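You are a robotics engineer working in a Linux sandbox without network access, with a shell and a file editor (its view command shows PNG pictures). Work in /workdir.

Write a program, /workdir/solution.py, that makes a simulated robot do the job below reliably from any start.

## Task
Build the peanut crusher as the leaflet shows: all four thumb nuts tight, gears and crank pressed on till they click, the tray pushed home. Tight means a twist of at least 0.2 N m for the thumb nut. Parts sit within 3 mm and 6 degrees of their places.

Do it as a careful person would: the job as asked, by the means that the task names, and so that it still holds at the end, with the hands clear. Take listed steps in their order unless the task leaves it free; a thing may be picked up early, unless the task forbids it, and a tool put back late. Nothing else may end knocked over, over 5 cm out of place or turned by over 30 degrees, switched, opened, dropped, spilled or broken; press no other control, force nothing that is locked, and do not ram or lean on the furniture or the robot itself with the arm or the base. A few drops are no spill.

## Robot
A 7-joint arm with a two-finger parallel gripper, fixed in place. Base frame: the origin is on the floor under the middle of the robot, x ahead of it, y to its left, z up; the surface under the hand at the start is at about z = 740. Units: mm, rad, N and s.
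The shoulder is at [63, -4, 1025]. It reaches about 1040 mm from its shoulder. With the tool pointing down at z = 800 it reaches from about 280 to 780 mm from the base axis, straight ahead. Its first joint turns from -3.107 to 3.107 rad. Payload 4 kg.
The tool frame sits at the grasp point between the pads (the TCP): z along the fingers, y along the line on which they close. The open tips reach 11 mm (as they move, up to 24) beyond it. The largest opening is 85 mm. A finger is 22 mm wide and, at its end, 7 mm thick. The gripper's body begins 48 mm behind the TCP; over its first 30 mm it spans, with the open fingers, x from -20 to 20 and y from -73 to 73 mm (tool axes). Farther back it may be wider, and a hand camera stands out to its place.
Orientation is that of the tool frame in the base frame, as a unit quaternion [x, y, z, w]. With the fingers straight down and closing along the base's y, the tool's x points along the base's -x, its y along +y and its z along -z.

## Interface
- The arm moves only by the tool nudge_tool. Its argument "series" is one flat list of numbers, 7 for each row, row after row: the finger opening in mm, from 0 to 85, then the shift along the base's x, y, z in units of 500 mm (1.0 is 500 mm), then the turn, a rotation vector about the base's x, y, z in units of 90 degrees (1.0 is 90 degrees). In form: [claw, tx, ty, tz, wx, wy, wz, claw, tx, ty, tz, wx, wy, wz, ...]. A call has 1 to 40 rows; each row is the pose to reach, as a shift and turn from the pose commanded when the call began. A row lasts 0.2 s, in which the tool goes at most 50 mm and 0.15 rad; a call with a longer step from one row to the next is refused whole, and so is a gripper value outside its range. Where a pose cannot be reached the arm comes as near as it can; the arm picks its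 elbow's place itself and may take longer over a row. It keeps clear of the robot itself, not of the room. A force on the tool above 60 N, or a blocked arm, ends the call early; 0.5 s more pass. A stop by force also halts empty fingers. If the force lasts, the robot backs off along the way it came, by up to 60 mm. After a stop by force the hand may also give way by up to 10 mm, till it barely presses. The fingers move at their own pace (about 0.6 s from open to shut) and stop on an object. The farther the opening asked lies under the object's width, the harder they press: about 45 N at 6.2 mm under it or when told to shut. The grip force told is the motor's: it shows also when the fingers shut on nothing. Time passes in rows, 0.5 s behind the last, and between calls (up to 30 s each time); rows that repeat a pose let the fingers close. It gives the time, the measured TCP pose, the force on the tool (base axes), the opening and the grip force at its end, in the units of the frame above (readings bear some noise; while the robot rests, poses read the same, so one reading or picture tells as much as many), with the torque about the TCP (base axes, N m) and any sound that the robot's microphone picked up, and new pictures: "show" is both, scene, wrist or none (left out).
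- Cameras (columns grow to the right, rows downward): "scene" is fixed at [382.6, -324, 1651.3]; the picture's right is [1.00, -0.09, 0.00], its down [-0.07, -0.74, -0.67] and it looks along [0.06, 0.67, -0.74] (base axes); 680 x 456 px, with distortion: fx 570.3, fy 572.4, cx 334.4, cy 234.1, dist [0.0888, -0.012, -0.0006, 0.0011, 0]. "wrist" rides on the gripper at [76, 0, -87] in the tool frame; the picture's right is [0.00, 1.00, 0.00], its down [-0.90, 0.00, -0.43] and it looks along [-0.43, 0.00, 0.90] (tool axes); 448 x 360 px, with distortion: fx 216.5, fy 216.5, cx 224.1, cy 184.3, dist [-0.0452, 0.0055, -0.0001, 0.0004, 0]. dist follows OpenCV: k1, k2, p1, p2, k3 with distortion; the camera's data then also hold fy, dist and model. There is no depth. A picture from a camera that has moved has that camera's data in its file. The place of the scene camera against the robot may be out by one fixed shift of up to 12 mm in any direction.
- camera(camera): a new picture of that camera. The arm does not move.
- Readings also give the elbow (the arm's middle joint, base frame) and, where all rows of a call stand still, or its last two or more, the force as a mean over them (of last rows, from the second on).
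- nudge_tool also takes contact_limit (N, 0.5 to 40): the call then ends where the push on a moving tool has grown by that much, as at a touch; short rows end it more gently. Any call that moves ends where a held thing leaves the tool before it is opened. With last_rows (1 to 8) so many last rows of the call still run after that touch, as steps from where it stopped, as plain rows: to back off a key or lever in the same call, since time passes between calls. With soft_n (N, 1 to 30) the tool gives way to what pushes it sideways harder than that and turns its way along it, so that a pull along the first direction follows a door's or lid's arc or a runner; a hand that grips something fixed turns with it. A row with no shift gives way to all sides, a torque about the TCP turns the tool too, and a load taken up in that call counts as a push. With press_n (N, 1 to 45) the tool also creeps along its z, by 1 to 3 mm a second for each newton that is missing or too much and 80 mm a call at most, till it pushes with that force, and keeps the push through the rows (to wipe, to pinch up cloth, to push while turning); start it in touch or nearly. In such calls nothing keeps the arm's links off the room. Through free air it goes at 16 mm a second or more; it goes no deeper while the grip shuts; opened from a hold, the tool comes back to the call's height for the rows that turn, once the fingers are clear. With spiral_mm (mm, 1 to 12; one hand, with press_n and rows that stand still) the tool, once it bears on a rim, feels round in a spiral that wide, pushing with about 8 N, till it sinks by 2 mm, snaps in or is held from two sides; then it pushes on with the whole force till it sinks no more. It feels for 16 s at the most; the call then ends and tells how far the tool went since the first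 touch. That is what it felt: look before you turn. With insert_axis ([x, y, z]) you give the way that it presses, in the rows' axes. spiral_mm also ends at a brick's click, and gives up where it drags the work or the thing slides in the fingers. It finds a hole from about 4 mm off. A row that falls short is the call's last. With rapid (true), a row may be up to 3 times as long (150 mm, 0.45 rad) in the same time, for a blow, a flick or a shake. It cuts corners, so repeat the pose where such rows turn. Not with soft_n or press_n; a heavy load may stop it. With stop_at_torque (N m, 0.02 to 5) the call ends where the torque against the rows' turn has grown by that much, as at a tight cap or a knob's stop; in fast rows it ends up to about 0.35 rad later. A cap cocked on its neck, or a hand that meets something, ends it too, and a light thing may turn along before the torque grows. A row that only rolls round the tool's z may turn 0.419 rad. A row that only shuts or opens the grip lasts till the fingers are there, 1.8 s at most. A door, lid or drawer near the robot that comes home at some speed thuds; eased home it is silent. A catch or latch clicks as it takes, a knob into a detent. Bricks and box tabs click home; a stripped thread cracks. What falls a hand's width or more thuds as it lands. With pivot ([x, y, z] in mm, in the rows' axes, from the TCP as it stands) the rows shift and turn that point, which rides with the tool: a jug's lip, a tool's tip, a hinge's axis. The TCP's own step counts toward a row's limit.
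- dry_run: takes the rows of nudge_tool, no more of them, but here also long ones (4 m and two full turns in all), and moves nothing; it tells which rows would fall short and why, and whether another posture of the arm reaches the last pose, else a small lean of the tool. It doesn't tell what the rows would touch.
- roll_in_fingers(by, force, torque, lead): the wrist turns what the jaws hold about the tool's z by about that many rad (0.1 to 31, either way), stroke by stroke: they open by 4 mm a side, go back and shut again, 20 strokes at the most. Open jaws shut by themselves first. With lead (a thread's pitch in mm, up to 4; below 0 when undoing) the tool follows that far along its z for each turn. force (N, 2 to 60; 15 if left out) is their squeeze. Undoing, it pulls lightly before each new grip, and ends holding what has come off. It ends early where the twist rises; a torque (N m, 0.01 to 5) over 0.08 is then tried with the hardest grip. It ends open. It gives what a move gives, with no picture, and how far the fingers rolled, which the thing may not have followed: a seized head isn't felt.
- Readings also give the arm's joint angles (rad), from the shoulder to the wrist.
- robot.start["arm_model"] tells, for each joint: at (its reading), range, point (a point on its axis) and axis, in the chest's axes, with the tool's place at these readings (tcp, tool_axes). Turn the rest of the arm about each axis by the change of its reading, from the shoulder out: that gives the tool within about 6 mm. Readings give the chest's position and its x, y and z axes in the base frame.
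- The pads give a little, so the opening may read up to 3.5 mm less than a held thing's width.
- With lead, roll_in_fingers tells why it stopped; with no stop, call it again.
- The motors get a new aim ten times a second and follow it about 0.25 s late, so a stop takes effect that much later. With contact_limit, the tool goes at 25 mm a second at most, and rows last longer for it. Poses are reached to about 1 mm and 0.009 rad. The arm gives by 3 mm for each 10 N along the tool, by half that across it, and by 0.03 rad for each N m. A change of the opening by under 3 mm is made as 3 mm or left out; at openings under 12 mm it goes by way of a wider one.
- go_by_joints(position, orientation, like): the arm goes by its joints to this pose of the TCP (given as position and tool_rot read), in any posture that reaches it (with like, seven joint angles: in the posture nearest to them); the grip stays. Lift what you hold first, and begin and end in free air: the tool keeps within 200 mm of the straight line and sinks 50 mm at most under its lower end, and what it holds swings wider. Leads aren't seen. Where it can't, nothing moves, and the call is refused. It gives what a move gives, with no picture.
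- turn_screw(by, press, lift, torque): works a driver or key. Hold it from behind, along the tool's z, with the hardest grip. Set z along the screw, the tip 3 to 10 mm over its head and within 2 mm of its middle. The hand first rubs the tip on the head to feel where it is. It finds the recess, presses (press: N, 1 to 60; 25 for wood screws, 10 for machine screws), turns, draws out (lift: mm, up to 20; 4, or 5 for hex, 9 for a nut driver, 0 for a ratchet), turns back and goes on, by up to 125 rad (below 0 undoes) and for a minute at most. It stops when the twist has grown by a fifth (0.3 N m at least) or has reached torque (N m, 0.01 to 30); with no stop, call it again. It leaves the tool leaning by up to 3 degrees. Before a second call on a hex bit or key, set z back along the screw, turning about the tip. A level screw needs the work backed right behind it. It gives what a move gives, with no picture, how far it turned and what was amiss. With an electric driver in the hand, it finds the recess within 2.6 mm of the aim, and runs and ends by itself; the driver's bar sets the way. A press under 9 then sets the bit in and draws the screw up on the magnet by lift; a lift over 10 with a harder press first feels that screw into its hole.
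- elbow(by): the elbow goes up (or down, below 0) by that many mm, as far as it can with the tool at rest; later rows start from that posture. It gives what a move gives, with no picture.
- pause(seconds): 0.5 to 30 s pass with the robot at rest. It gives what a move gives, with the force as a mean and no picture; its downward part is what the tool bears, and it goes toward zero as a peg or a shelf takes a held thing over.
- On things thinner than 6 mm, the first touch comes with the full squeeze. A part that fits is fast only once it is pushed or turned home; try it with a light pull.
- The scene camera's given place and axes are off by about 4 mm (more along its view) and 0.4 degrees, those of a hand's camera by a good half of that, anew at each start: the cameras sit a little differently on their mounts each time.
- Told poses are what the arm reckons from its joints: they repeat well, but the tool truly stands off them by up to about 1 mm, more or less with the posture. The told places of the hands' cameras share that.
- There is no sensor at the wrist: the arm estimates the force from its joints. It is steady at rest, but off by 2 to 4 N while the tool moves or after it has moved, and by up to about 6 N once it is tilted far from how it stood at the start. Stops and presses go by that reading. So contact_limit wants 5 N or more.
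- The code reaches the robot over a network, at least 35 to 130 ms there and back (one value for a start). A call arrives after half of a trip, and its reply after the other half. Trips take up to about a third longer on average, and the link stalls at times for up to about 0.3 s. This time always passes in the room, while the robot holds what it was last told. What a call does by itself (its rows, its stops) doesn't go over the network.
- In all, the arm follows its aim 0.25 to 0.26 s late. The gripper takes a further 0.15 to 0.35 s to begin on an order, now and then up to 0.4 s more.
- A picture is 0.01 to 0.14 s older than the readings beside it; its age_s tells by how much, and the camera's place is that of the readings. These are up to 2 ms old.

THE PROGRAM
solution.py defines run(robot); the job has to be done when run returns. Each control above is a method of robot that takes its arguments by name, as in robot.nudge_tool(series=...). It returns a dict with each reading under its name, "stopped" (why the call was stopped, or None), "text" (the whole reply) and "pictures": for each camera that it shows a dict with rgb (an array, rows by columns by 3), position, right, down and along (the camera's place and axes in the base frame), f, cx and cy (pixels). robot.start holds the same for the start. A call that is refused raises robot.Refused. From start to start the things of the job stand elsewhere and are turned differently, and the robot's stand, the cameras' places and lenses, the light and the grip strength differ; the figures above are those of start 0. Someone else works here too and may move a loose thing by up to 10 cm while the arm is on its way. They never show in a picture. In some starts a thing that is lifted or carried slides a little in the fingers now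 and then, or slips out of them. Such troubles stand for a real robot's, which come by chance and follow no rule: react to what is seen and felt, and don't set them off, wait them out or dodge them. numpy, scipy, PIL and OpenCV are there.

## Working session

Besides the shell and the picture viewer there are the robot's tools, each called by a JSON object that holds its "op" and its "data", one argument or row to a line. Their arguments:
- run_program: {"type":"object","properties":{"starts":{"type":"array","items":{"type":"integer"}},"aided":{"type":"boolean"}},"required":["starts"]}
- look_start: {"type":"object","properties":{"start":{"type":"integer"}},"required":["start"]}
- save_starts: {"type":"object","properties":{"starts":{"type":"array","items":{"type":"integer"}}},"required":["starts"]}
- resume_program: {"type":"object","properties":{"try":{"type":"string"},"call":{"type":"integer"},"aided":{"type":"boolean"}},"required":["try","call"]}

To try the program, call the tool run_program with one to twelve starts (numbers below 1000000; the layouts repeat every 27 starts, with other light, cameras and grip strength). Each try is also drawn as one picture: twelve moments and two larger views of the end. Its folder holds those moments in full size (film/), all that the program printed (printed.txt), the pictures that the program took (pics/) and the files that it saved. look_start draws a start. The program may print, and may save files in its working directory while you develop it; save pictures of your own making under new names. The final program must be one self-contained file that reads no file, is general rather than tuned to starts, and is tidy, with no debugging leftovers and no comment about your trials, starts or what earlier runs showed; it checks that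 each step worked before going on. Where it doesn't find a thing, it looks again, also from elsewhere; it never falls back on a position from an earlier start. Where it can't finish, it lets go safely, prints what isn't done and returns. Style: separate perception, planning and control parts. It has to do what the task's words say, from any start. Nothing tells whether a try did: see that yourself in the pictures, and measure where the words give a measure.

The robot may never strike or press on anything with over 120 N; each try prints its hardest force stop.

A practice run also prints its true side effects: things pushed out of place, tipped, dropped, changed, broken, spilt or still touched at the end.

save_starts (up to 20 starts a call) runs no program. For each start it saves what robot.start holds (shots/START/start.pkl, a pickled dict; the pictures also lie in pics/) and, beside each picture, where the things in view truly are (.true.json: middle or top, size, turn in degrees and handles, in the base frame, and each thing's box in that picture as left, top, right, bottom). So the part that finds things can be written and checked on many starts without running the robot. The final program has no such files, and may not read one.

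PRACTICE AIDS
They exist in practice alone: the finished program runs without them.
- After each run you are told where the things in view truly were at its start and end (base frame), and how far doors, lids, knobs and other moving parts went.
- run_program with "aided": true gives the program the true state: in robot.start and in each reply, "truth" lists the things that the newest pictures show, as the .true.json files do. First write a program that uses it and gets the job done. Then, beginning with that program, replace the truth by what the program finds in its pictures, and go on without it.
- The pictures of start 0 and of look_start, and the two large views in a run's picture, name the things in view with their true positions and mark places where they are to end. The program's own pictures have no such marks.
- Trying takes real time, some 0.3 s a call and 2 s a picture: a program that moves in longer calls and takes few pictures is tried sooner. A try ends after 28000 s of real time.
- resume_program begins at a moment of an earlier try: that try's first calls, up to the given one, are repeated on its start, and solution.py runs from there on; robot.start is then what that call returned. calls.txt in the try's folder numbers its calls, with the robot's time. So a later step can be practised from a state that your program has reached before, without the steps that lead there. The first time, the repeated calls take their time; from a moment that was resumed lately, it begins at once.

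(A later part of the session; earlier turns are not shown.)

```bash
cd /workdir && cat src/c_view.py src/d_find.py
```

```text
# ======================================================================================
# Perception
# ======================================================================================

LIKELY, SURE = 0.3, 0.42    # qualities of a match
EDGE_BINS = 12
STILL = np.zeros((1, 3))
FLAT = (30, 30, 0.3, 0.002, 0.002, 1)    # how freely a thing on the table shifts and turns
LOOSE = (30, 30, 30, 1, 1, 1)
HUES = {'red': (1, 10, 0.35), 'orange': (17, 10, 0.5), 'wood': (22, 10, 0.25), 'brass': (41, 13, 0.25),
        'yellow': (46, 14, 0.4), 'green': (140, 25, 0.25), 'blue': (222, 20, 0.25)}    # hue, leeway, saturation


def camera_pose(picture):
    axes = np.column_stack([picture[name] for name in ('right', 'down', 'along')])
    return rigid(Rotation.from_matrix(axes).as_matrix(), picture['position'])


class Lens:
    """What is learnt of the wrist camera: the error of its told place, and how it sees grey."""
    mount, grey = SAME, np.ones(3, np.float32)


class View:
    """A picture of the wrist camera, with the hand that shows in it."""

    def __init__(self, picture, tool, opening, lens):
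        self.rgb = np.asarray(picture['rgb'], np.float32)[..., :3]
        self.told, self.lens = camera_pose(picture), lens
        self.hand = Thing(hand_shape(round(opening)), tool)
        self.focus = np.array([picture['f'], picture.get('fy', picture['f'])], float)
        self.middle = np.array([picture['cx'], picture['cy']], float)
        self.bend = np.array(picture.get('dist', np.zeros(5)), float)
        self.size = np.array(self.rgb.shape[1::-1])

    @property
    def pose(self):
        return self.told @ self.lens.mount

    @property
    def eye(self):
        return self.pose[:3, 3]

    def project(self, points):
        """Pixels of points; those behind the camera or far aside fall outside the picture."""
        pose = self.pose
        local = (points - pose[:3, 3]) @ pose[:3, :3]
        depth = np.maximum(local[..., 2], 1e-3)
        x, y = np.clip(local[..., 0] / depth, -1.7, 1.7), np.clip(local[..., 1] / depth, -1.7, 1.7)
        k1, k2, p1, p2, k3 = self.bend
        r = x * x + y * y
        scale = 1 + r * (k1 + r * (k2 + r * k3))
        bent = (x * scale + 2 * p1 * x * y + p2 * (r + 2 * x * x),
                y * scale + 2 * p2 * x * y + p1 * (r + 2 * y * y))
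        return np.stack(bent, axis=-1) * self.focus + self.middle

    def project_shifted(self, points, offsets):
        """Pixels of the points for each of many small shifts."""
        pixels = self.project(points)
        return pixels + np.tensordot(offsets, [self.project(points + axis) - pixels for axis in (X, Y, Z)], 1)

    def inside(self, pixels, border=3):
        return ((pixels > border) & (pixels < self.size - 1 - border)).all(axis=-1)

    def shows(self, points, screens=()):
        """Which points are in the picture and not behind the hand or one of the screens."""
        shown = self.inside(self.project(points))
        for thing in [*screens, self.hand]:
            local = inv(thing.pose)
            shown[shown] = ~thing.shape.hides(apply(local, points[shown]), apply(local, self.eye))
        return shown

    def scale(self, point):
        """The size of a pixel at a point."""
        return norm(point - self.eye) / self.focus[0]

    def cells(self, pixels):
        """The rows and columns of pixels."""
        cells = np.clip(np.round(pixels).astype(int), 0, self.size - 1)
        return cells[..., 1], cells[..., 0]

    @cached_property
    def colours(self):
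        """For each colour's name, how well each pixel has it (0 to 1)."""
        def above(value, low, high):
            return np.clip((value - low) / (high - low), 0, 1)

        balanced = (cv2.GaussianBlur(self.rgb, (0, 0), 0.6) + 4) / self.lens.grey
        hue, saturation, value = cv2.split(cv2.cvtColor(balanced, cv2.COLOR_RGB2HSV))
        masks = {name: above(-abs((hue - middle + 180) % 360 - 180), -leeway - 2, -leeway + 2)
                 * above(saturation, least - 0.07, least + 0.07) for name, (middle, leeway, least) in HUES.items()}
        shrink = np.clip((self.eye[2] - TABLE) / self.focus[0] / 5, 0.12, 1)
        small = cv2.resize(np.clip(value * 0.7, 0, 255).astype(np.uint8), None, fx=shrink, fy=shrink,
                           interpolation=cv2.INTER_AREA)
        shade = value * 0.7 / np.maximum(cv2.resize(cv2.medianBlur(small, 21), tuple(self.size)), 1)
        plain = above(-saturation, -0.4, -0.25)
        return dict(masks, black=plain * above(-shade, -0.92, -0.75), white=plain * above(shade, 1.15, 1.4))

    @cached_property
    def slopes(self):
        """The gradient of the colour channel that changes most at each pixel."""
        smooth = cv2.GaussianBlur(self.rgb, (0, 0), 0.7)
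        dx, dy = (cv2.Sobel(smooth, cv2.CV_32F, *order) / 8 for order in ((1, 0), (0, 1)))
        best = (dx ** 2 + dy ** 2).argmax(axis=2)[..., None]
        return tuple(np.take_along_axis(d, best, axis=2)[..., 0] for d in (dx, dy))

    @cached_property
    def grain(self):
        return max(float(np.percentile(np.hypot(*self.slopes), 35)), 0.4)

    @cached_property
    def edge_nearness(self):
        """For each direction, how near each pixel is to an edge that runs that way (0 to 1)."""
        dx, dy = self.slopes
        gain = 10 / self.grain
        edges = cv2.Canny((dx * gain).astype(np.int16), (dy * gain).astype(np.int16), 22, 40,
                          L2gradient=True) > 0
        angle, maps = np.arctan2(dy, dx), []
        for k in range(EDGE_BINS):
            fitting = edges & (abs(wrap(2 * (angle - k * np.pi / EDGE_BINS))) < 44 * DEG)
            away = cv2.distanceTransform((~fitting).astype(np.uint8), cv2.DIST_L2, 3)
            maps.append(np.exp(-0.5 * (np.minimum(away, 9) / 1.2) ** 2))
        return np.array(maps)

    def edges_of(self, shape, pose, screens):
        """The shape's edges that show: points, pixels, normals in the picture, and weights."""
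        points, along = shape.outline(apply(inv(pose), self.eye))
        points, along = apply(pose, points), along @ pose[:3, :3].T
        shown = self.shows(points, screens)
        points, along = points[shown], along[shown]
        pixels = self.project(points)
        run = (self.project(points + along * 0.1) - pixels) * 10 * shape.step
        return points, pixels, unit(run[:, ::-1] * (-1, 1)), np.minimum(norm(run, axis=1), 3)

    def nearness(self, pixels, normals):
        bins = np.round(np.arctan2(normals[:, 1], normals[:, 0]) * EDGE_BINS / np.pi).astype(int)
        return self.edge_nearness[(bins % EDGE_BINS, *self.cells(pixels))]

    def edge_offsets(self, pixels, normals, reach):
        """How far along each normal the most likely edge lies, and how strong it is."""
        steps = np.arange(-reach - 1, reach + 1.01, 0.25)
        line = pixels[:, None] + steps[:, None] * normals[:, None]
        aside = (normals[:, ::-1] * (-1, 1))[:, None]
        profile = sum(cv2.remap(self.rgb, (line + k * aside).astype(np.float32), None, cv2.INTER_CUBIC)
                      for k in (-1, 0, 1)) / 3
        rise = norm(profile[:, 4:] - profile[:, :-4], axis=2)
        before, here, after, steps = rise[:, :-2], rise[:, 1:-1], rise[:, 2:], steps[3:-3]
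        peaks = np.where((here >= before) & (here > after), here, 0)
        best = np.arange(len(pixels)), (peaks * np.exp(-0.5 * (steps / (0.6 * reach)) ** 2)).argmax(axis=1)
        bend = np.minimum(before[best] - 2 * here[best] + after[best], -1e-6)
        return steps[best[1]] + np.clip((before[best] - after[best]) / bend, -2, 2) / 8, peaks[best]

    def pulls(self, shape, pose, screens, reach, axes):
        """Normal equations for the small motion, in the given axes, that lays the shape on its edges."""
        points, pixels, normals, weights = self.edges_of(shape, pose, screens)
        if len(points) < 5:
            return np.zeros((6, 6)), np.zeros(6)
        offsets, strength = self.edge_offsets(pixels, normals, reach)
        weights = weights / max(weights.sum(), 120) * 600
        weights *= np.clip(strength / (5 * self.grain) - 0.6, 0, 1) / (1 + (offsets / (0.3 * reach)) ** 2) ** 2
        rates = np.column_stack([((self.project(points + 0.1 * axis) - pixels) * normals).sum(axis=1) * 10
                                 for axis in axes[:3, :3].T])
        rows = np.hstack([rates, np.cross(apply(inv(axes), points), rates)])
        return rows.T @ (rows * weights[:, None]), rows.T @ (weights * offsets)


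def motion(step):
    return shift(step[:3]) @ turn(step[3:])


def fit(views, shape, pose, screens=(), spread=FLAT, axes=SAME, reaches=(3, 2.5, 2, 1.5, 1.5)):
    """The pose near the given one that fits the pictures' edges; spread is how far it may be off."""
    stiffness, total = np.diag(1 / np.square(spread)), np.zeros(6)
    for reach in reaches:
        here = rigid(axes[:3, :3], apply(pose, shape.centre))
        matrices, vectors = zip(*[view.pulls(shape, pose, screens, reach, here) for view in views])
        step = np.linalg.solve(sum(matrices) + stiffness, sum(vectors) - stiffness @ total)
        pose, total = here @ motion(step) @ inv(here) @ pose, total + step
    return pose


def edge_match(views, shape, pose, screens, offsets=STILL):
    """The share of the shape's outline that lies on edges, for each shift of the pose."""
    found, length = np.zeros(len(offsets)), 6 + 0.6 * shape.radius
    for view in views:
        points, _, normals, weights = view.edges_of(shape, pose, screens)
        every = 1 + len(points) * len(offsets) // 100000
        pixels = view.project_shifted(points[::every], offsets)
        found += view.nearness(pixels, normals[::every]) @ weights[::every] * every
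        length += weights[::every].sum() * every
    return found / length


def colour_match(views, shape, pose, screens, offsets=STILL):
    """The share of the shape's coloured surface that shows in its colour; each colour counts alike."""
    points, colours = shape.skin
    shares = []
    for colour in sorted(set(colours) - {''}):
        patch, found, count = points[colours == colour], np.ones(len(offsets)), 3
        patch = patch[::1 + len(patch) // min(600, 100000 // len(offsets))]
        for view in views:
            front = apply(pose, patch[~shape.hides(patch, apply(inv(pose), view.eye))])
            pixels = view.project_shifted(front[view.shows(front, screens)], offsets)
            found, count = found + view.colours[colour][view.cells(pixels)].sum(axis=1), count + pixels.shape[1]
        shares.append(found / count)
    return np.mean(shares, axis=0) if shares else np.ones(len(offsets))


def matches(views, shape, pose, screens, offsets):
    """How well the pictures bear out the shape (0 to 1), for each shift of the pose."""
    colour = colour_match(views, shape, pose, screens, offsets)
    return edge_match(views, shape, pose, screens, offsets) * np.minimum(colour / 0.7, 1)


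def match(views, shape, pose, screens):
    return matches(views, shape, pose, screens, STILL)[0]


def best_first(found):
    return sorted(found, key=lambda pair: -pair[0])


def best_views(views, point, screens, count):
    """The views that show a place best: unhidden, and from near."""
    around = point + grid(24, 12)
    ranked = best_first((view.shows(around, screens).mean() ** 2 / view.scale(point), view) for view in views)
    return [view for worth, view in ranked[:count] if worth > 0.3 * ranked[0][0] > 0]


def attitudes(shape, ups, step):
    """The different ways in which the shape can lie with one of these directions up."""
    for up in ups:
        period = next(angle for angle in (step, np.pi, 2 * np.pi)
                      if shape.distance(apply(turn(up * angle, shape.centre), shape.corners)).max() < 0.5)
        yield from (turn(Z * yaw) @ align(up, Z) for yaw in np.arange(0, period - 0.01, step))


def locate(views, shape, spot, leeway, screens, ups=(Z,), floor=TABLE):
    """How well the shape fits at best, lying within leeway of the spot, and its pose there."""
    spot = np.array([*spot[:2], floor + 10])
    views = best_views(views, spot, screens, 3)
    if not views:
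        return 0, SAME
    pixel = views[0].scale(spot)
    offsets, guesses = grid(leeway, max(1.5 * pixel, leeway / 22)), []
    for turned in attitudes(shape, ups, np.clip(4 * pixel / shape.radius, 4 * DEG, 15 * DEG)):
        pose = resting(shape, turned, spot, floor)
        scores = matches(views[:2], shape, pose, screens, offsets)
        guesses.append((scores.max(), shift(offsets[scores.argmax()]) @ pose))
    poses = [fit(views, shape, pose, screens) for _, pose in best_first(guesses)[:6]]
    return best_first((match(views, shape, pose, screens), pose) for pose in poses)[0]


class PlanView:
    """Pictures laid out on a level plane, to search the whole table."""
    CELL = 4.0

    def __init__(self, views, centre, half_size, height, screens=()):
        line = np.arange(-half_size, half_size, self.CELL)
        self.points = np.stack(np.broadcast_arrays(centre[0] + line, centre[1] + line[:, None], height), axis=-1)
        self.sights = []
        for view in views:
            shown = view.shows(self.points.reshape(-1, 3), screens).reshape(len(line), -1)
            self.sights.append((view, shown, view.project(self.points[shown])))

    def mean(self, measure):
        """The mean over the views of measure(view, points, pixels)."""
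        total, count = np.zeros((2, *self.points.shape[:2]), np.float32)
        for view, shown, pixels in self.sights:
            total[shown] += measure(view, self.points[shown], pixels)
            count += shown
        return total / (count + 0.3)

    def peaks(self, values, apart, count):
        size = 2 * int(apart / self.CELL) + 1
        tops = np.argwhere((values >= cv2.dilate(values, np.ones((size, size)))) & (values > 0.3 * values.max()))
        return [tuple(top) for top in tops[np.argsort(-values[tuple(tops.T)])[:count]]]

    def mask(self, colour):
        return self.mean(lambda view, _, pixels: view.colours[colour][view.cells(pixels)])

    def patches(self, colour, size, count):
        """The middles of the patches of a colour that are about this wide."""
        mask = self.mask(colour)
        inner, outer = (cv2.GaussianBlur(mask, (0, 0), share * size / self.CELL) for share in (0.3, 0.7))
        return [self.points[top] for top in self.peaks(inner - outer, size / 2, count)]

    def outlines(self, corners, count, weight=1):
        """The poses at which a level line through these corners lies on edges."""
        def nearness(way):
            def measure(view, points, pixels):
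                return view.nearness(pixels, (view.project(points + way) - pixels)[:, ::-1] * (-1, 1))
            return self.mean(measure)

        edges = [weight * nearness(spin[:3, 0]) for spin in spins(Z, 2 * EDGE_BINS)[:EDGE_BINS]]
        radius, turns, sums = int(norm(corners, axis=1).max() / self.CELL) + 2, spins(Z, 144)[:72], []
        for spin in turns:
            ends, total = apply(spin, corners), 0
            for a, b in zip(ends, ends[1:]):
                stroke = np.zeros((2 * radius + 1,) * 2, np.float32)
                cv2.line(stroke, *(np.round(end[:2] / self.CELL + radius).astype(int) for end in (a, b)), 1.0)
                edge = edges[round(heading(b - a) * EDGE_BINS / np.pi) % EDGE_BINS]
                total = total + cv2.filter2D(edge, -1, stroke / stroke.sum(), borderType=cv2.BORDER_CONSTANT)
            sums.append(total)
        best = np.argmax(sums, axis=0)
        return [shift(self.points[top] * (1, 1, 0)) @ turns[best[top]]
                for top in self.peaks(np.max(sums, axis=0), 12, count)]


def learn_grey(views, centre):
    """Takes the table round the centre as grey."""
    points = centre + grid(300, 10)
    colours = np.vstack([view.rgb[view.cells(view.project(points[view.shows(points)]))] for view in views]) + 4
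    views[0].lens.grey = np.median(colours / colours.mean(axis=1, keepdims=True), axis=0).astype(np.float32)


def learn_mount(views, frame):
    """Corrects the camera's place on the hand, and the frame's pose, so that all views agree."""
    lens, total = views[0].lens, np.zeros(12)
    stiffness = np.diag(1 / np.square((30, 30, 0.5, 0.002, 0.002, 1, 3, 3, 5, 0.01, 0.01, 0.01)))
    for reach in (8, 7, 6, 5, 4, 4, 3, 3, 3, 3, 2, 2, 2, 2, 1.5, 1.5, 1.5, 1.5):
        matrix, vector = stiffness.copy(), -stiffness @ total
        for view in views:
            seen = inv(view.pose) @ frame.pose
            link = np.hstack([np.kron(np.eye(2), seen[:3, :3]), -np.eye(6)])
            link[:3, 3:6] = np.cross(seen[:3, 3], seen[:3, :3].T).T
            a, b = view.pulls(frame.shape, frame.pose, (), reach, view.pose)
            matrix, vector = matrix + link.T @ a @ link, vector + link.T @ b
        step = np.linalg.solve(matrix, vector)
        frame.pose, lens.mount, total = frame.pose @ motion(step[:6]), lens.mount @ motion(step[6:]), total + step


def find_leaflet(views, bench):
    """The leaflet's stand, by its lower edge."""
    plan, found = PlanView(views, bench.centre, 650, TABLE + 2, bench.things), []
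    for line in plan.outlines([(-208, 0, 0), (208, 0, 0)], 20, maximum_filter(plan.mask('white'), 7)):
        pose = max((shift(TABLE * Z) @ line @ spin for spin in HALF_TURNS), key=lambda pose: pose[:3, 1] @ pose[:3, 3])
        slides = np.outer(np.arange(-60, 61, 3), pose[:3, 0])
        pose = shift(slides[edge_match(views, LEAFLET, pose, bench.things, slides).argmax()]) @ pose
        pose = fit(views, LEAFLET, pose, bench.things, reaches=(8, 6, 4, 3, 2))
        found.append((match(views, LEAFLET, pose, bench.things), pose))
    return [Thing(LEAFLET, pose) for quality, pose in best_first(found)[:1] if quality > LIKELY]


def likely_spots(views, bench, kind, plan):
    """Places where the pictures hint at a part of this kind."""
    if kind is HOPPER:
        rim = [(s * 61, t * 47, 0) for s, t in ((1, 1), (1, -1), (-1, -1), (-1, 1), (1, 1))]
        plan = PlanView(views, bench.centre, 650, TABLE + 81, bench.things)
        return [pose[:3, 3] for pose in plan.outlines(rim, 4)]
    if kind is SILVER:
        return [apply(black.pose, (8, side * 71, 0)) for black in bench.of_kind(BLACK) for side in SIDES]
    points, colours = kind.shape.skin
    sizes = np.sort(np.ptp(points[colours == kind.colour], axis=0))
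    return plan.patches(kind.colour, np.sqrt(sizes[1] * sizes[2]), len(kind.seats) + 6)


def find_parts(views, bench, kind, count, last_seen=None):
    """Up to count more parts of a kind. One that was last seen somewhere may lie any way up."""
    shape, lost = kind.shape, last_seen is not None
    spots = likely_spots(views, bench, kind, PlanView(views, bench.centre, 650, TABLE + 12, bench.things))
    if lost and not kind.colour:
        spots += list(last_seen + grid(140, 70))
    found = []
    for spot in spots:
        floor = ON_REST if kind in ROLLERS and not lost else bench.floor(kind, spot)
        found.append(locate(views, shape, spot, 8 + 0.5 * shape.radius, bench.things,
                            kind.ups if lost else kind.ups[:1], floor))
    parts = []
    for quality, pose in best_first(found):
        part = Thing(shape, pose, kind)
        rivals = [other for other in bench.things + parts
                  if not lost or other.shape not in (FRAME.shape, ROLLER_REST)]
        inside = [other.shape.boxes(apply(inv(other.pose), part.skin), 0).mean() for other in rivals]
        if quality > (SURE if kind.colour else LIKELY) and max(inside, default=0) < 0.25:
            parts.append(part)
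    return parts[:count]


def take_stock(views, bench):
    """Puts on the bench whatever the views show that it lacks; tells whether nothing is missing then."""
    if not any(thing.shape is LEAFLET for thing in bench.things):
        bench.things += find_leaflet(views, bench)
    for kind in (TRAY, BLACK, SILVER, HOPPER, BAR, BLUE, CRANK, WHITE, BLOCK, NUT):
        missing = len(kind.seats) - len(bench.of_kind(kind))
        found = find_parts(views, bench, kind, missing) if missing else []
        bench.things += found
        if kind is SILVER and found:
            black = bench.of_kind(BLACK)[0].pose
            bench.things.append(Thing(ROLLER_REST, shift((found[0].pose - black)[:3, 3] / 2 - 25 * Z) @ black))
    return all(len(bench.of_kind(kind)) == len(kind.seats) for kind in STEPS)


def sight(view, thing, screens, leeway):
    """The pose of a thing that lies as before and within leeway of its place, or None."""
    shape, floor = thing.shape, apply(thing.pose, thing.shape.corners)[:, 2].min()
    kept = fit([view], shape, thing.pose, screens, reaches=(6, 5, 4, 3, 2, 2, 1.5, 1.5))
    quality, pose = best_first([(match([view], shape, kept, screens) + 0.03, kept),
                                locate([view], shape, thing.centre, leeway, screens, [thing.pose[2, :3]], floor)])[0]
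    return pose if quality > LIKELY else None


def track_frame(view, bench, screens):
    """The frame's pose if it stands about where it stood, or None."""
    pose = fit([view], FRAME.shape, level(bench.frame.pose), screens, (8, 8, 0.5, 0.002, 0.002, 0.1),
               reaches=(8, 6, 5, 4, 3, 3, 2, 2, 1.5, 1.5))
    return pose if match([view], FRAME.shape, pose, screens) > SURE else None


def track_grip(view, shape, grip):
    """The pose of a held part in the tool's axes; it can only slide and turn between the pads."""
    tool = view.hand.pose
    return inv(tool) @ fit([view], shape, tool @ grip, (), (3, 0.3, 2, 0.01, 0.1, 0.005), tool,
                           (6, 5, 4, 3, 2, 2, 1.5, 1.5))


def nearest_seat(part, frame):
    """The part's seat, turned as the part is where that is free."""
    seats = [part.seat @ roll for roll in part.kind.rolls or [SAME]]
    return min(seats, key=lambda seat: norm(turn_between(frame @ seat, part.pose)))


def is_seated(view, part, screens):
    """Whether the view shows the part at its place."""
    pose = fit([view], part.shape, part.pose, screens, (1.5, 1.5, 1.5, 0.03, 0.03, 0.03))
    return match([view], part.shape, pose, screens) > 0.15
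```

```bash
cd /workdir && cat src/e_plan.py
```

```text
# ======================================================================================
# Planning
# ======================================================================================

SHOULDER = np.array([60.0, 0.0, 1025.0])
UPPER_ARM, FOREARM, HAND = 421.0, 314.0, 309.5
JOINT_RANGE = np.array([3.05, 2.2, 3.05, 2.53, 3.05, 2.04, 2.85])
SWIVELS = np.arange(-4, 5) * 15 * DEG
HOVER = 70.0     # how far back from its work the tool stops to look
DOWN = -30 * Z   # the last stretch when something is set down


def hinge(axis, angles):
    return Rotation.from_rotvec(np.multiply.outer(angles, axis)).as_matrix()


def tool_pose(joints):
    upper = hinge(Z, joints[0]) @ hinge(Y, joints[1])
    fore = upper @ hinge(Z, -joints[2]) @ hinge(Y, joints[3])
    tool = fore @ hinge(Z, -joints[4]) @ hinge(Y, joints[5]) @ hinge(Z, np.pi - joints[6])
    return rigid(tool, SHOULDER + UPPER_ARM * upper[:, 2] + FOREARM * fore[:, 2] + HAND * tool[:, 2])


def wrist_reach(tool):
    return tool[:3, 3] - HAND * tool[:3, 2] - SHOULDER


def postures(tool):
    """Joint angles that give the pose, for each swivel of the elbow and both ways of the wrist."""
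    reach = wrist_reach(tool)
    length, ahead = norm(reach), unit(reach)
    along = (UPPER_ARM ** 2 - FOREARM ** 2 + length ** 2) / (2 * length)
    up = unit(Z - ahead * ahead[2])
    elbows = along * ahead + np.sqrt(max(UPPER_ARM ** 2 - along ** 2, 0)) * (
        np.outer(np.cos(SWIVELS), up) + np.outer(np.sin(SWIVELS), np.cross(ahead, up)))
    forward = np.sign(elbows[:, :2] @ reach[:2])
    q1, q2 = heading((elbows * forward[:, None]).T), forward * np.arccos(np.clip(elbows[:, 2] / UPPER_ARM, -1, 1))
    upper = hinge(Z, q1) @ hinge(Y, q2)
    fore = np.einsum('nji,nj->in', upper, unit(reach - elbows))
    q3, q4 = -heading(fore), np.arccos(np.clip(fore[2], -1, 1))
    wrist = (upper @ hinge(Z, -q3) @ hinge(Y, q4)).transpose(0, 2, 1) @ tool[:3, :3] * (-1, -1, 1)
    q5, q6, q7 = -heading(wrist[:, :, 2].T), np.arccos(np.clip(wrist[:, 2, 2], -1, 1)), heading(wrist[:, 2].T) + np.pi
    joints = np.column_stack([q1, q2, q3, q4, q5, q6, q7])
    return wrap(np.vstack([joints, joints * (1, 1, 1, 1, 1, -1, 1) + (0, 0, 0, 0, np.pi, 0, np.pi)]))


def nearest_posture(tool, like):
    joints = postures(tool)
    beyond = np.maximum(abs(joints) - JOINT_RANGE - (0, 0, 0, 0, 0, 0, 0.2), 0).sum(axis=1)
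    return joints[(norm(joints - like, axis=1) + 30 * beyond).argmin()]


def easiest_posture(tools, like, slack):
    """The postures, all of one sort, in which the arm best reaches these poses, and their cost."""
    reaches = [norm(wrist_reach(tool)) for tool in tools]
    if min(reaches) < 290 or max(reaches) > 735 - 60 * slack:
        return None, np.inf
    joints = np.array([postures(tool) for tool in tools])
    room = (JOINT_RANGE - abs(joints)).min(axis=(0, 2))
    cost = np.tile(SWIVELS, 2) ** 2 + 2 * np.maximum(0.5 - room, 0) + 0.1 * norm(joints[0] - like, axis=1)
    cost += 0.5 * (joints[0, :, 5] < 0) + max(max(reaches) - 700, 0) / 100
    cost[(room < slack) | (np.ptp(joints, axis=0).max(axis=1) > 1.2)] = np.inf
    return joints[:, cost.argmin()], cost.min()


def within_reach(tool):
    reach = wrist_reach(tool)
    return shift(unit(reach) * min(730 - norm(reach), 0)) @ tool


def touched(tool, opening, things, margin):
    """The things that the hand, or the wrist behind it, would come too near to."""
    hits, local = set(), inv(tool)
    for shape, extra in ((hand_shape(round(opening)), 0), (WRIST, 5)):
        middle = apply(tool, shape.centre)
        for thing in things:
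            room = extra + (12 if thing.shape is LEAFLET else margin)
            if norm(thing.centre - middle) < shape.radius + thing.shape.radius + room:
                points = apply(local @ thing.pose, thing.shape.skin[0])
                points = points[shape.boxes(points, room)]
                if len(points) and shape.distance(points).min() < room:
                    hits.add(thing)
    return hits


@dataclass
class Stance:
    """A pose of the tool at its work. It comes or goes with a load from start, and empty from hover."""
    tool: np.ndarray
    hold: Hold
    start: np.ndarray
    hover: np.ndarray
    start_joints: np.ndarray
    hover_joints: np.ndarray
    cost: float
    opening: float = 0
    blockers: set = None


@dataclass
class Move:
    thing: Thing
    pick: Stance
    place: Stance

    @property
    def blockers(self):
        return self.pick.blockers | self.place.blockers

    @property
    def cost(self):
        return self.pick.cost + self.place.cost


class Planner:
    """Finds poses for the hand among the things on the bench."""

    def __init__(self, things, fence, joints, slack=0.08):
        self.things, self.fence, self.joints, self.slack = things, fence, joints, slack

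    def stance(self, options, way_in, shape=None, margin=2.5):
        """The best of the options (a part's pose, a hold, a cost); it may have loose things in its way."""
        stances = []
        for pose, hold, cost in options:
            tool = pose @ hold.tool
            start, hover = shift(-way_in) @ tool, tool @ shift(-HOVER * Z)
            if tool[2, 2] < 0.1 and self.in_room(tool, hold.width) and self.in_room(hover, hold.width):
                joints, effort = easiest_posture([tool, start, hover], self.joints, self.slack)
                if effort < np.inf:
                    stances.append(Stance(tool, hold, start, hover, joints[1], joints[2], cost + effort))
        best = None
        for stance in sorted(stances, key=lambda stance: stance.cost):
            if best and best.cost <= stance.cost:
                break
            if self.clears(stance, shape, margin) and not (best and best.cost <= stance.cost):
                best = stance
        return best

    def in_room(self, tool, opening):
        hand, wrist = apply(tool, hand_shape(round(opening)).corners), apply(tool, WRIST.corners)
        return (hand[:, 2].min() > TABLE + 1 and wrist[:, 2].min() > TABLE + 12
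                and (self.fence is None or within(self.fence, np.vstack([hand, wrist])).all()))

    def clears(self, stance, shape, margin):
        """Chooses the stance's opening and notes its blockers; false if something fixed is in the way."""
        width = stance.hold.width
        part = [Thing(shape, stance.tool @ inv(stance.hold.tool))] if shape else []
        shut = set().union(*(touched(blend(stance.tool, stance.start, share), width, self.things, margin)
                             for share in (0, 0.5, 1)))
        choices = []
        for extra in (18, 12, 7) if shape else (0,):
            hits = set(shut)
            for back in (0, 15, 40, HOVER):
                if all(thing.loose for thing in hits):
                    tool = stance.tool @ shift(-back * Z)
                    hits |= touched(tool, width + extra, self.things, margin) | touched(tool, width + extra, part, 0.3)
            if all(thing.loose for thing in hits):
                choices.append((-10 * len(hits) - 0.3 * len(choices) - 0.03 * (18 - extra), (width + extra, hits)))
            if not hits:
                break
        if choices:
            worth, (stance.opening, stance.blockers) = best_first(choices)[0]
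            stance.cost -= worth
        return bool(choices)

    def without(self, thing):
        return Planner([other for other in self.things if other is not thing], self.fence, self.joints, self.slack)

    def pick(self, thing, holds, twins):
        options = [(thing.pose @ twin, hold, 0) for twin, hold in product(twins, holds)]
        return self.without(thing).stance(steep_first(options), DOWN, thing.shape)

    def place(self, kind, frame, seat, holds):
        options = [(frame @ seat @ roll @ twin, hold, 0)
                   for roll, twin, hold in product(kind.rolls or [SAME], kind.twins, holds)]
        return self.stance(steep_first(options), frame[:3, :3] @ kind.way_in, kind.shape, 0.7)

    def fitting(self, thing, frame, seat):
        """The best move that takes a part from where it lies to its seat, if there is one."""
        moves = []
        for rank, hold in enumerate(thing.kind.holds):
            pick = self.pick(thing, [hold], thing.kind.twins)
            place = pick and self.without(thing).place(thing.kind, frame, seat, [hold])
            if place:
                moves.append((-pick.cost - place.cost - 0.2 * (rank // 2), Move(thing, pick, place)))
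        return best_first(moves)[0][1] if moves else None

    def push(self, thing, frame):
        """The stance in which the fingertips, on both sides of the shaft, touch a part's outer face."""
        gap = 9 if thing.kind is CRANK else 15
        face = (thing.seat[0, 3] + (16 if thing.kind is CRANK else 6), *thing.seat[1:3, 3])
        hold = Hold(facing(-X, Y, (tip_reach(gap) + 3) * X), gap)
        return self.stance([(frame @ shift(face) @ spin, hold, 0) for spin in spins(X, 24)],
                           -14 * frame[:3, 0], margin=0.7)

    def viewpoint(self, point, distance, mount, side):
        """A stance in which the camera looks at the point, as nearly as it can from the given heading."""
        outward = unit((point - SHOULDER) * (1, 1, 0))
        hold = Hold(inv(mount @ shift(distance * Z)), 85)
        options = []
        for lean, spin in product((0, 15, 30, 45), spins(Z, 12)):
            camera = turn(np.cross(outward, Z) * lean * DEG) @ spin @ turn(X * np.pi) @ rigid(mount[:3, :3])
            options.append((shift(point) @ camera, hold, lean / 20 + 2 * abs(wrap(heading(spin[:, 0]) - side))))
        return self.stance(options, DOWN, margin=20)


def steep_first(options):
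    """Adds a cost for the tool's lean."""
    return [(pose, hold, cost + 2 * np.arccos(np.clip(-(pose @ hold.tool)[2, 2], -1, 1))) for pose, hold, cost in options]


class Ground:
    """The heights of things over a grid of cells."""
    CELL = 5.0

    def __init__(self, centre, points):
        self.corner, self.heights = centre[:2] - 900, np.full((360, 360), TABLE)
        np.maximum.at(self.heights, self.cells(points), points[:, 2])

    def cells(self, points):
        cells = np.clip(((points[..., :2] - self.corner) / self.CELL).astype(int), 0, 359)
        return cells[..., 0], cells[..., 1]


def route(bench, start, joints, goal, goal_joints, opening, load, margin):
    """Poses and postures from start to goal, raised just enough to clear all things by the margin."""
    first = nearest_posture(start, joints)
    steps = np.linspace(first, goal_joints, int(abs(goal_joints - first).max() / 0.025) + 2)
    poses = [start] + [tool_pose(step) for step in steps[1:-1]] + [goal]
    ground = Ground(bench.centre, np.vstack([bench.centre] + [thing.skin for thing in bench.things]))
    heights = maximum_filter(ground.heights, 2 * int(np.ceil(min(margin, 25) / ground.CELL)) + 1)
    body = np.vstack([hand_shape(round(opening)).skin[0], WRIST.skin[0]] + [thing.skin for thing in load])
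    needs = []
    for pose in poses:
        points = apply(pose, body)
        needs.append(max((heights[ground.cells(points)] - points[:, 2]).max() + margin, 0))
    apart = abs(np.subtract.outer(range(len(poses)), range(len(poses))))
    needs = (np.array(needs) - 14 * np.maximum(apart - 1, 0)).max(axis=1)
    lifts = np.minimum(np.maximum.accumulate(needs), np.maximum.accumulate(needs[::-1])[::-1])
    return [within_reach(shift(lift * Z) @ pose) for lift, pose in zip(lifts, poses)], steps, lifts


def is_gentle(joints, goal_joints):
    """Whether the arm gets from one posture to about the other by just leading the tool."""
    bends = joints[5], goal_joints[5]
    return abs(goal_joints - joints)[[2, 4]].max() < 1.0 and min(bends) > 0.3


def hops(steps, lifts):
    """The few stops of a route between which the joints can turn evenly."""
    stops = [0]
    while stops[-1] < len(steps) - 1:
        at = stops[-1]
        stops.append(max(to for to in range(at + 1, len(steps))
                         if (np.linspace(lifts[at], lifts[to], to - at + 1) > lifts[at:to + 1] - 8).all()
                         and abs(steps[to] - steps[at])[:6].max() < 1.1))
    return stops


def loose_holds(thing):
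    """Holds for moving a thing about, with their costs; a hand that tilts sideways reaches farther."""
    down = -thing.pose[2, :3]
    lowest = (thing.shape.corners @ down).max()
    for rank, pinch in enumerate(thing.kind.pinches):
        if abs(pinch.axis @ down) < 0.3:
            approach = unit(down - pinch.axis * (pinch.axis @ down))
            depth = min(10, lowest - np.dot(pinch.centre, down) - 2)
            for tilt in (0, 12, -12, 22, -22) if pinch.width < 25 else (0,):
                tilted = turn(np.cross(pinch.axis, approach) * tilt * DEG, np.array(pinch.centre, float))
                raised = abs(np.sin(tilt * DEG)) * (pinch.width / 2 + 7)
                for hold in pinch.holds(approach, min(depth, lowest - np.dot(pinch.centre, down) - 2 - raised),
                                        range(-50, 51, 10)):
                    yield Hold(tilted @ hold.tool, hold.width), abs(tilt) / 6 + norm((pinch.centre - thing.shape.centre)
                                                                                    @ np.cross(pinch.axis, down)) / 40


def free_places(bench, thing, turned, keep_out):
    """Poses in which the thing, turned so and about z, lies clear of all others, the best first."""
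    taken = np.vstack([other.skin for other in bench.others(thing)] + [keep_out])
    ground = Ground(bench.centre, taken + 5 * Z)
    room = distance_transform_edt(ground.heights == TABLE) * ground.CELL
    spots = bench.centre + grid(600, 20)
    radii = norm((spots - SHOULDER)[:, :2], axis=1)
    spots, places = spots[(radii > 340) & (radii < 640)], []
    for spin in spins(Z, 12):
        pose = resting(thing.shape, spin @ turned, (0, 0))
        skin = apply(pose, thing.shape.skin[0])
        feet = spots[:, None] + skin[::1 + len(skin) // 80] * (1, 1, 0)
        gaps = np.where(within(bench.top, feet).all(axis=1), room[ground.cells(feet)].min(axis=1), 0)
        costs = norm((spots - thing.centre)[:, :2], axis=1) / 150 + np.maximum(45 - gaps, 0) / 12
        costs += norm(turn_between(turned, pose)) / 3
        places += [(-costs[k], shift(spots[k] * (1, 1, 0)) @ pose) for k in np.flatnonzero(gaps > 14)]
    return best_first(places)


def plan_shift(bench, planner, thing, keep_out):
    """A move to a free place within easy reach; a thing that lies the wrong way up is turned over."""
    kind, planner = thing.kind, planner.without(thing)
    up, right = thing.pose[2, :3], kind.ups[0]
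    holds = list(loose_holds(thing))
    upright = any(np.dot(twin[:3, :3] @ good, up) > 0.9 for twin in kind.twins for good in kind.ups[:kind.good_ups])
    for _ in range(40):
        pick = planner.stance(steep_first([(thing.pose, hold, cost) for hold, cost in holds]), DOWN, thing.shape)
        if not pick:
            return None
        holds = [pair for pair in holds if pair[0] is not pick.hold]
        turned = rigid(thing.pose[:3, :3])
        if not upright:
            axis = unit(pick.tool[:3, 1] * (1, 1, 0))
            tips = [turn(axis * angle) @ turned for angle in np.arange(-110, 111, 10) * DEG]
            tips = [tip for tip in tips if (tip @ pick.hold.tool)[2, 2] < -0.6 and
                    max(abs(tip[2, :3] @ other) for other in np.eye(3)) > 0.995]
            if not tips:
                continue
            tip = max(tips, key=lambda tip: tip[2, :3] @ right)
            if tip[2, :3] @ right < up @ right + 0.3:
                continue
            turned = align(tip[:3, :3] @ np.round(tip[2, :3]), Z) @ tip
        places = free_places(bench, thing, turned, keep_out)
        for chosen in (places[:30], places[30:2000:40]):
            options = [(pose, pick.hold, -worth) for worth, pose in chosen]
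            while options:
                place = planner.stance(options, DOWN, thing.shape)
                if not place or place.blockers:
                    break
                pose = place.tool @ inv(pick.hold.tool)
                again = not upright or planner.pick(Thing(thing.shape, pose, kind), kind.holds, kind.twins)
                if again is True or again and not again.blockers:
                    return Move(thing, pick, place)
                options = [option for option in options if not near(option[0], pose, 30, 0.6)]
    return None


def workable(planner, frame):
    """Whether every step can be done with the frame in this pose."""
    crusher = [Thing(FRAME.shape, frame, FRAME)] + [Thing(kind.shape, frame @ seat, kind, seat)
                                                   for kind in STEPS for seat in kind.seats]
    for kind in (BLUE, WHITE, SILVER, TRAY, CRANK, NUT, HOPPER, BLOCK, BLACK, BAR):
        for k, thing in enumerate(crusher):
            if thing.kind is kind:
                before = Planner(planner.things + crusher[:k], planner.fence, planner.joints, planner.slack)
                if not before.place(kind, frame, thing.seat, kind.holds):
                    return False
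                if kind in PRESSED and not before.push(thing, frame):
                    return False
    return True


def frame_path(start, goal):
    return [blend(start, goal, share) for share in np.linspace(0, 1, 9)]


def patch(x, y):
    return np.array([(a, b, 0) for a in np.arange(*x, 8.0) for b in np.arange(*y, 8.0)])


def swept(start, goal):
    """Points on the ground that the frame covers on its way."""
    return np.vstack([apply(pose, patch((-88, 89), (-80, 81))) for pose in frame_path(start, goal)])


def lanes(frame):
    """Points on the ground that the hand passes low over, on its way to the gears."""
    return apply(frame, patch((85, 460), (-72, 73)))


def round_about(thing):
    """Points on the ground that the hand needs to take a thing."""
    return thing.centre + grid(thing.shape.radius + 30, 8)


def first_of(things):
    """The thing nearest to the robot."""
    return min(things, key=lambda thing: norm(thing.centre - SHOULDER))


def plan_arrangement(bench, joints, slack):
    """The drag that brings the frame to where all steps can be done; its place is None if it stands so."""
    frame, others = bench.frame, bench.others(bench.frame)
    fixed = [thing for thing in others if not thing.loose]
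    if workable(Planner(fixed, bench.fence, joints, slack), level(frame.pose)):
        return Move(frame, None, None)
    planner = Planner(fixed, bench.fence, joints, slack=0.18)
    feet = [thing.skin[::1 + len(thing.skin) // 250] for thing in others]
    feet = [points[points[:, 2] < TABLE + 135] for points in feet]
    firsts, feet = np.cumsum([0] + [len(points) for points in feet[:-1]]), np.vstack(feet)

    def gaps(pose):
        local = abs(apply(inv(pose), feet)[:, :2]) - (85, 75)
        return np.minimum.reduceat(local.max(axis=1), firsts)

    @lru_cache(None)
    def reachable(radius, yaw):
        return workable(Planner([], None, joints, planner.slack),
                        shift((SHOULDER[0] + radius, 0, TABLE)) @ turn(Z * yaw * DEG))

    stays = np.array([not thing.loose or thing.kind in ROLLERS for thing in others])
    needed = np.minimum(gaps(frame.pose) - 1, 9)
    options = []
    for radius, swing, yaw in product(range(380, 661, 20), range(-30, 31, 3), range(0, 360, 10)):
        about = turn(Z * (heading(frame.centre - SHOULDER) + swing * DEG), SHOULDER)
        pose = about @ shift((SHOULDER[0] + radius, 0, TABLE)) @ turn(Z * yaw * DEG)
        way, angle = norm(pose[:3, 3] - frame.pose[:3, 3]), np.arccos(np.clip(pose[:3, 0] @ frame.pose[:3, 0], -1, 1))
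        if way < 240 and within(bench.top, apply(pose, 0.85 * FRAME.shape.corners[:4])).all():
            hit = np.min([gaps(step) for step in frame_path(frame.pose, pose)[1:]], axis=0) < needed
            if not (hit & stays).any():
                cramped = np.maximum(30 - gaps(pose), 0)[~hit].sum()
                options.append((-way - 100 * angle - 200 * hit.sum() - 3 * cramped, (radius, yaw, pose, hit)))
    grips = [hold for pinch in FRAME.pinches for hold in pinch.holds(-Z, 14)]
    for _, (radius, yaw, pose, hit) in best_first(options):
        if reachable(radius, yaw) and workable(planner, pose):
            drags, twist = [], turn_between(frame.pose, pose)[2]
            for hold in grips:
                pick, place = (planner.stance([(end, hold, 0)], DOWN, frame.shape) for end in (frame.pose, pose))
                if pick and place and abs(place.hover_joints[6] - pick.hover_joints[6] - twist) < 1.5:
                    pick.blockers = {thing for thing, is_hit in zip(others, hit) if is_hit}
                    drags.append((-pick.cost - place.cost, Move(frame, pick, place)))
            if drags:
                return best_first(drags)[0][1]
    return None


def survey_pose(azimuth, reach, mount):
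    """The tool's pose in which the camera overlooks the table in one direction from the robot."""
    camera = facing((0.21, 0, -1), -Y, (reach, 0, 1150))
    return shift(SHOULDER * (1, 1, 0)) @ turn(Z * azimuth) @ camera @ inv(mount)
```

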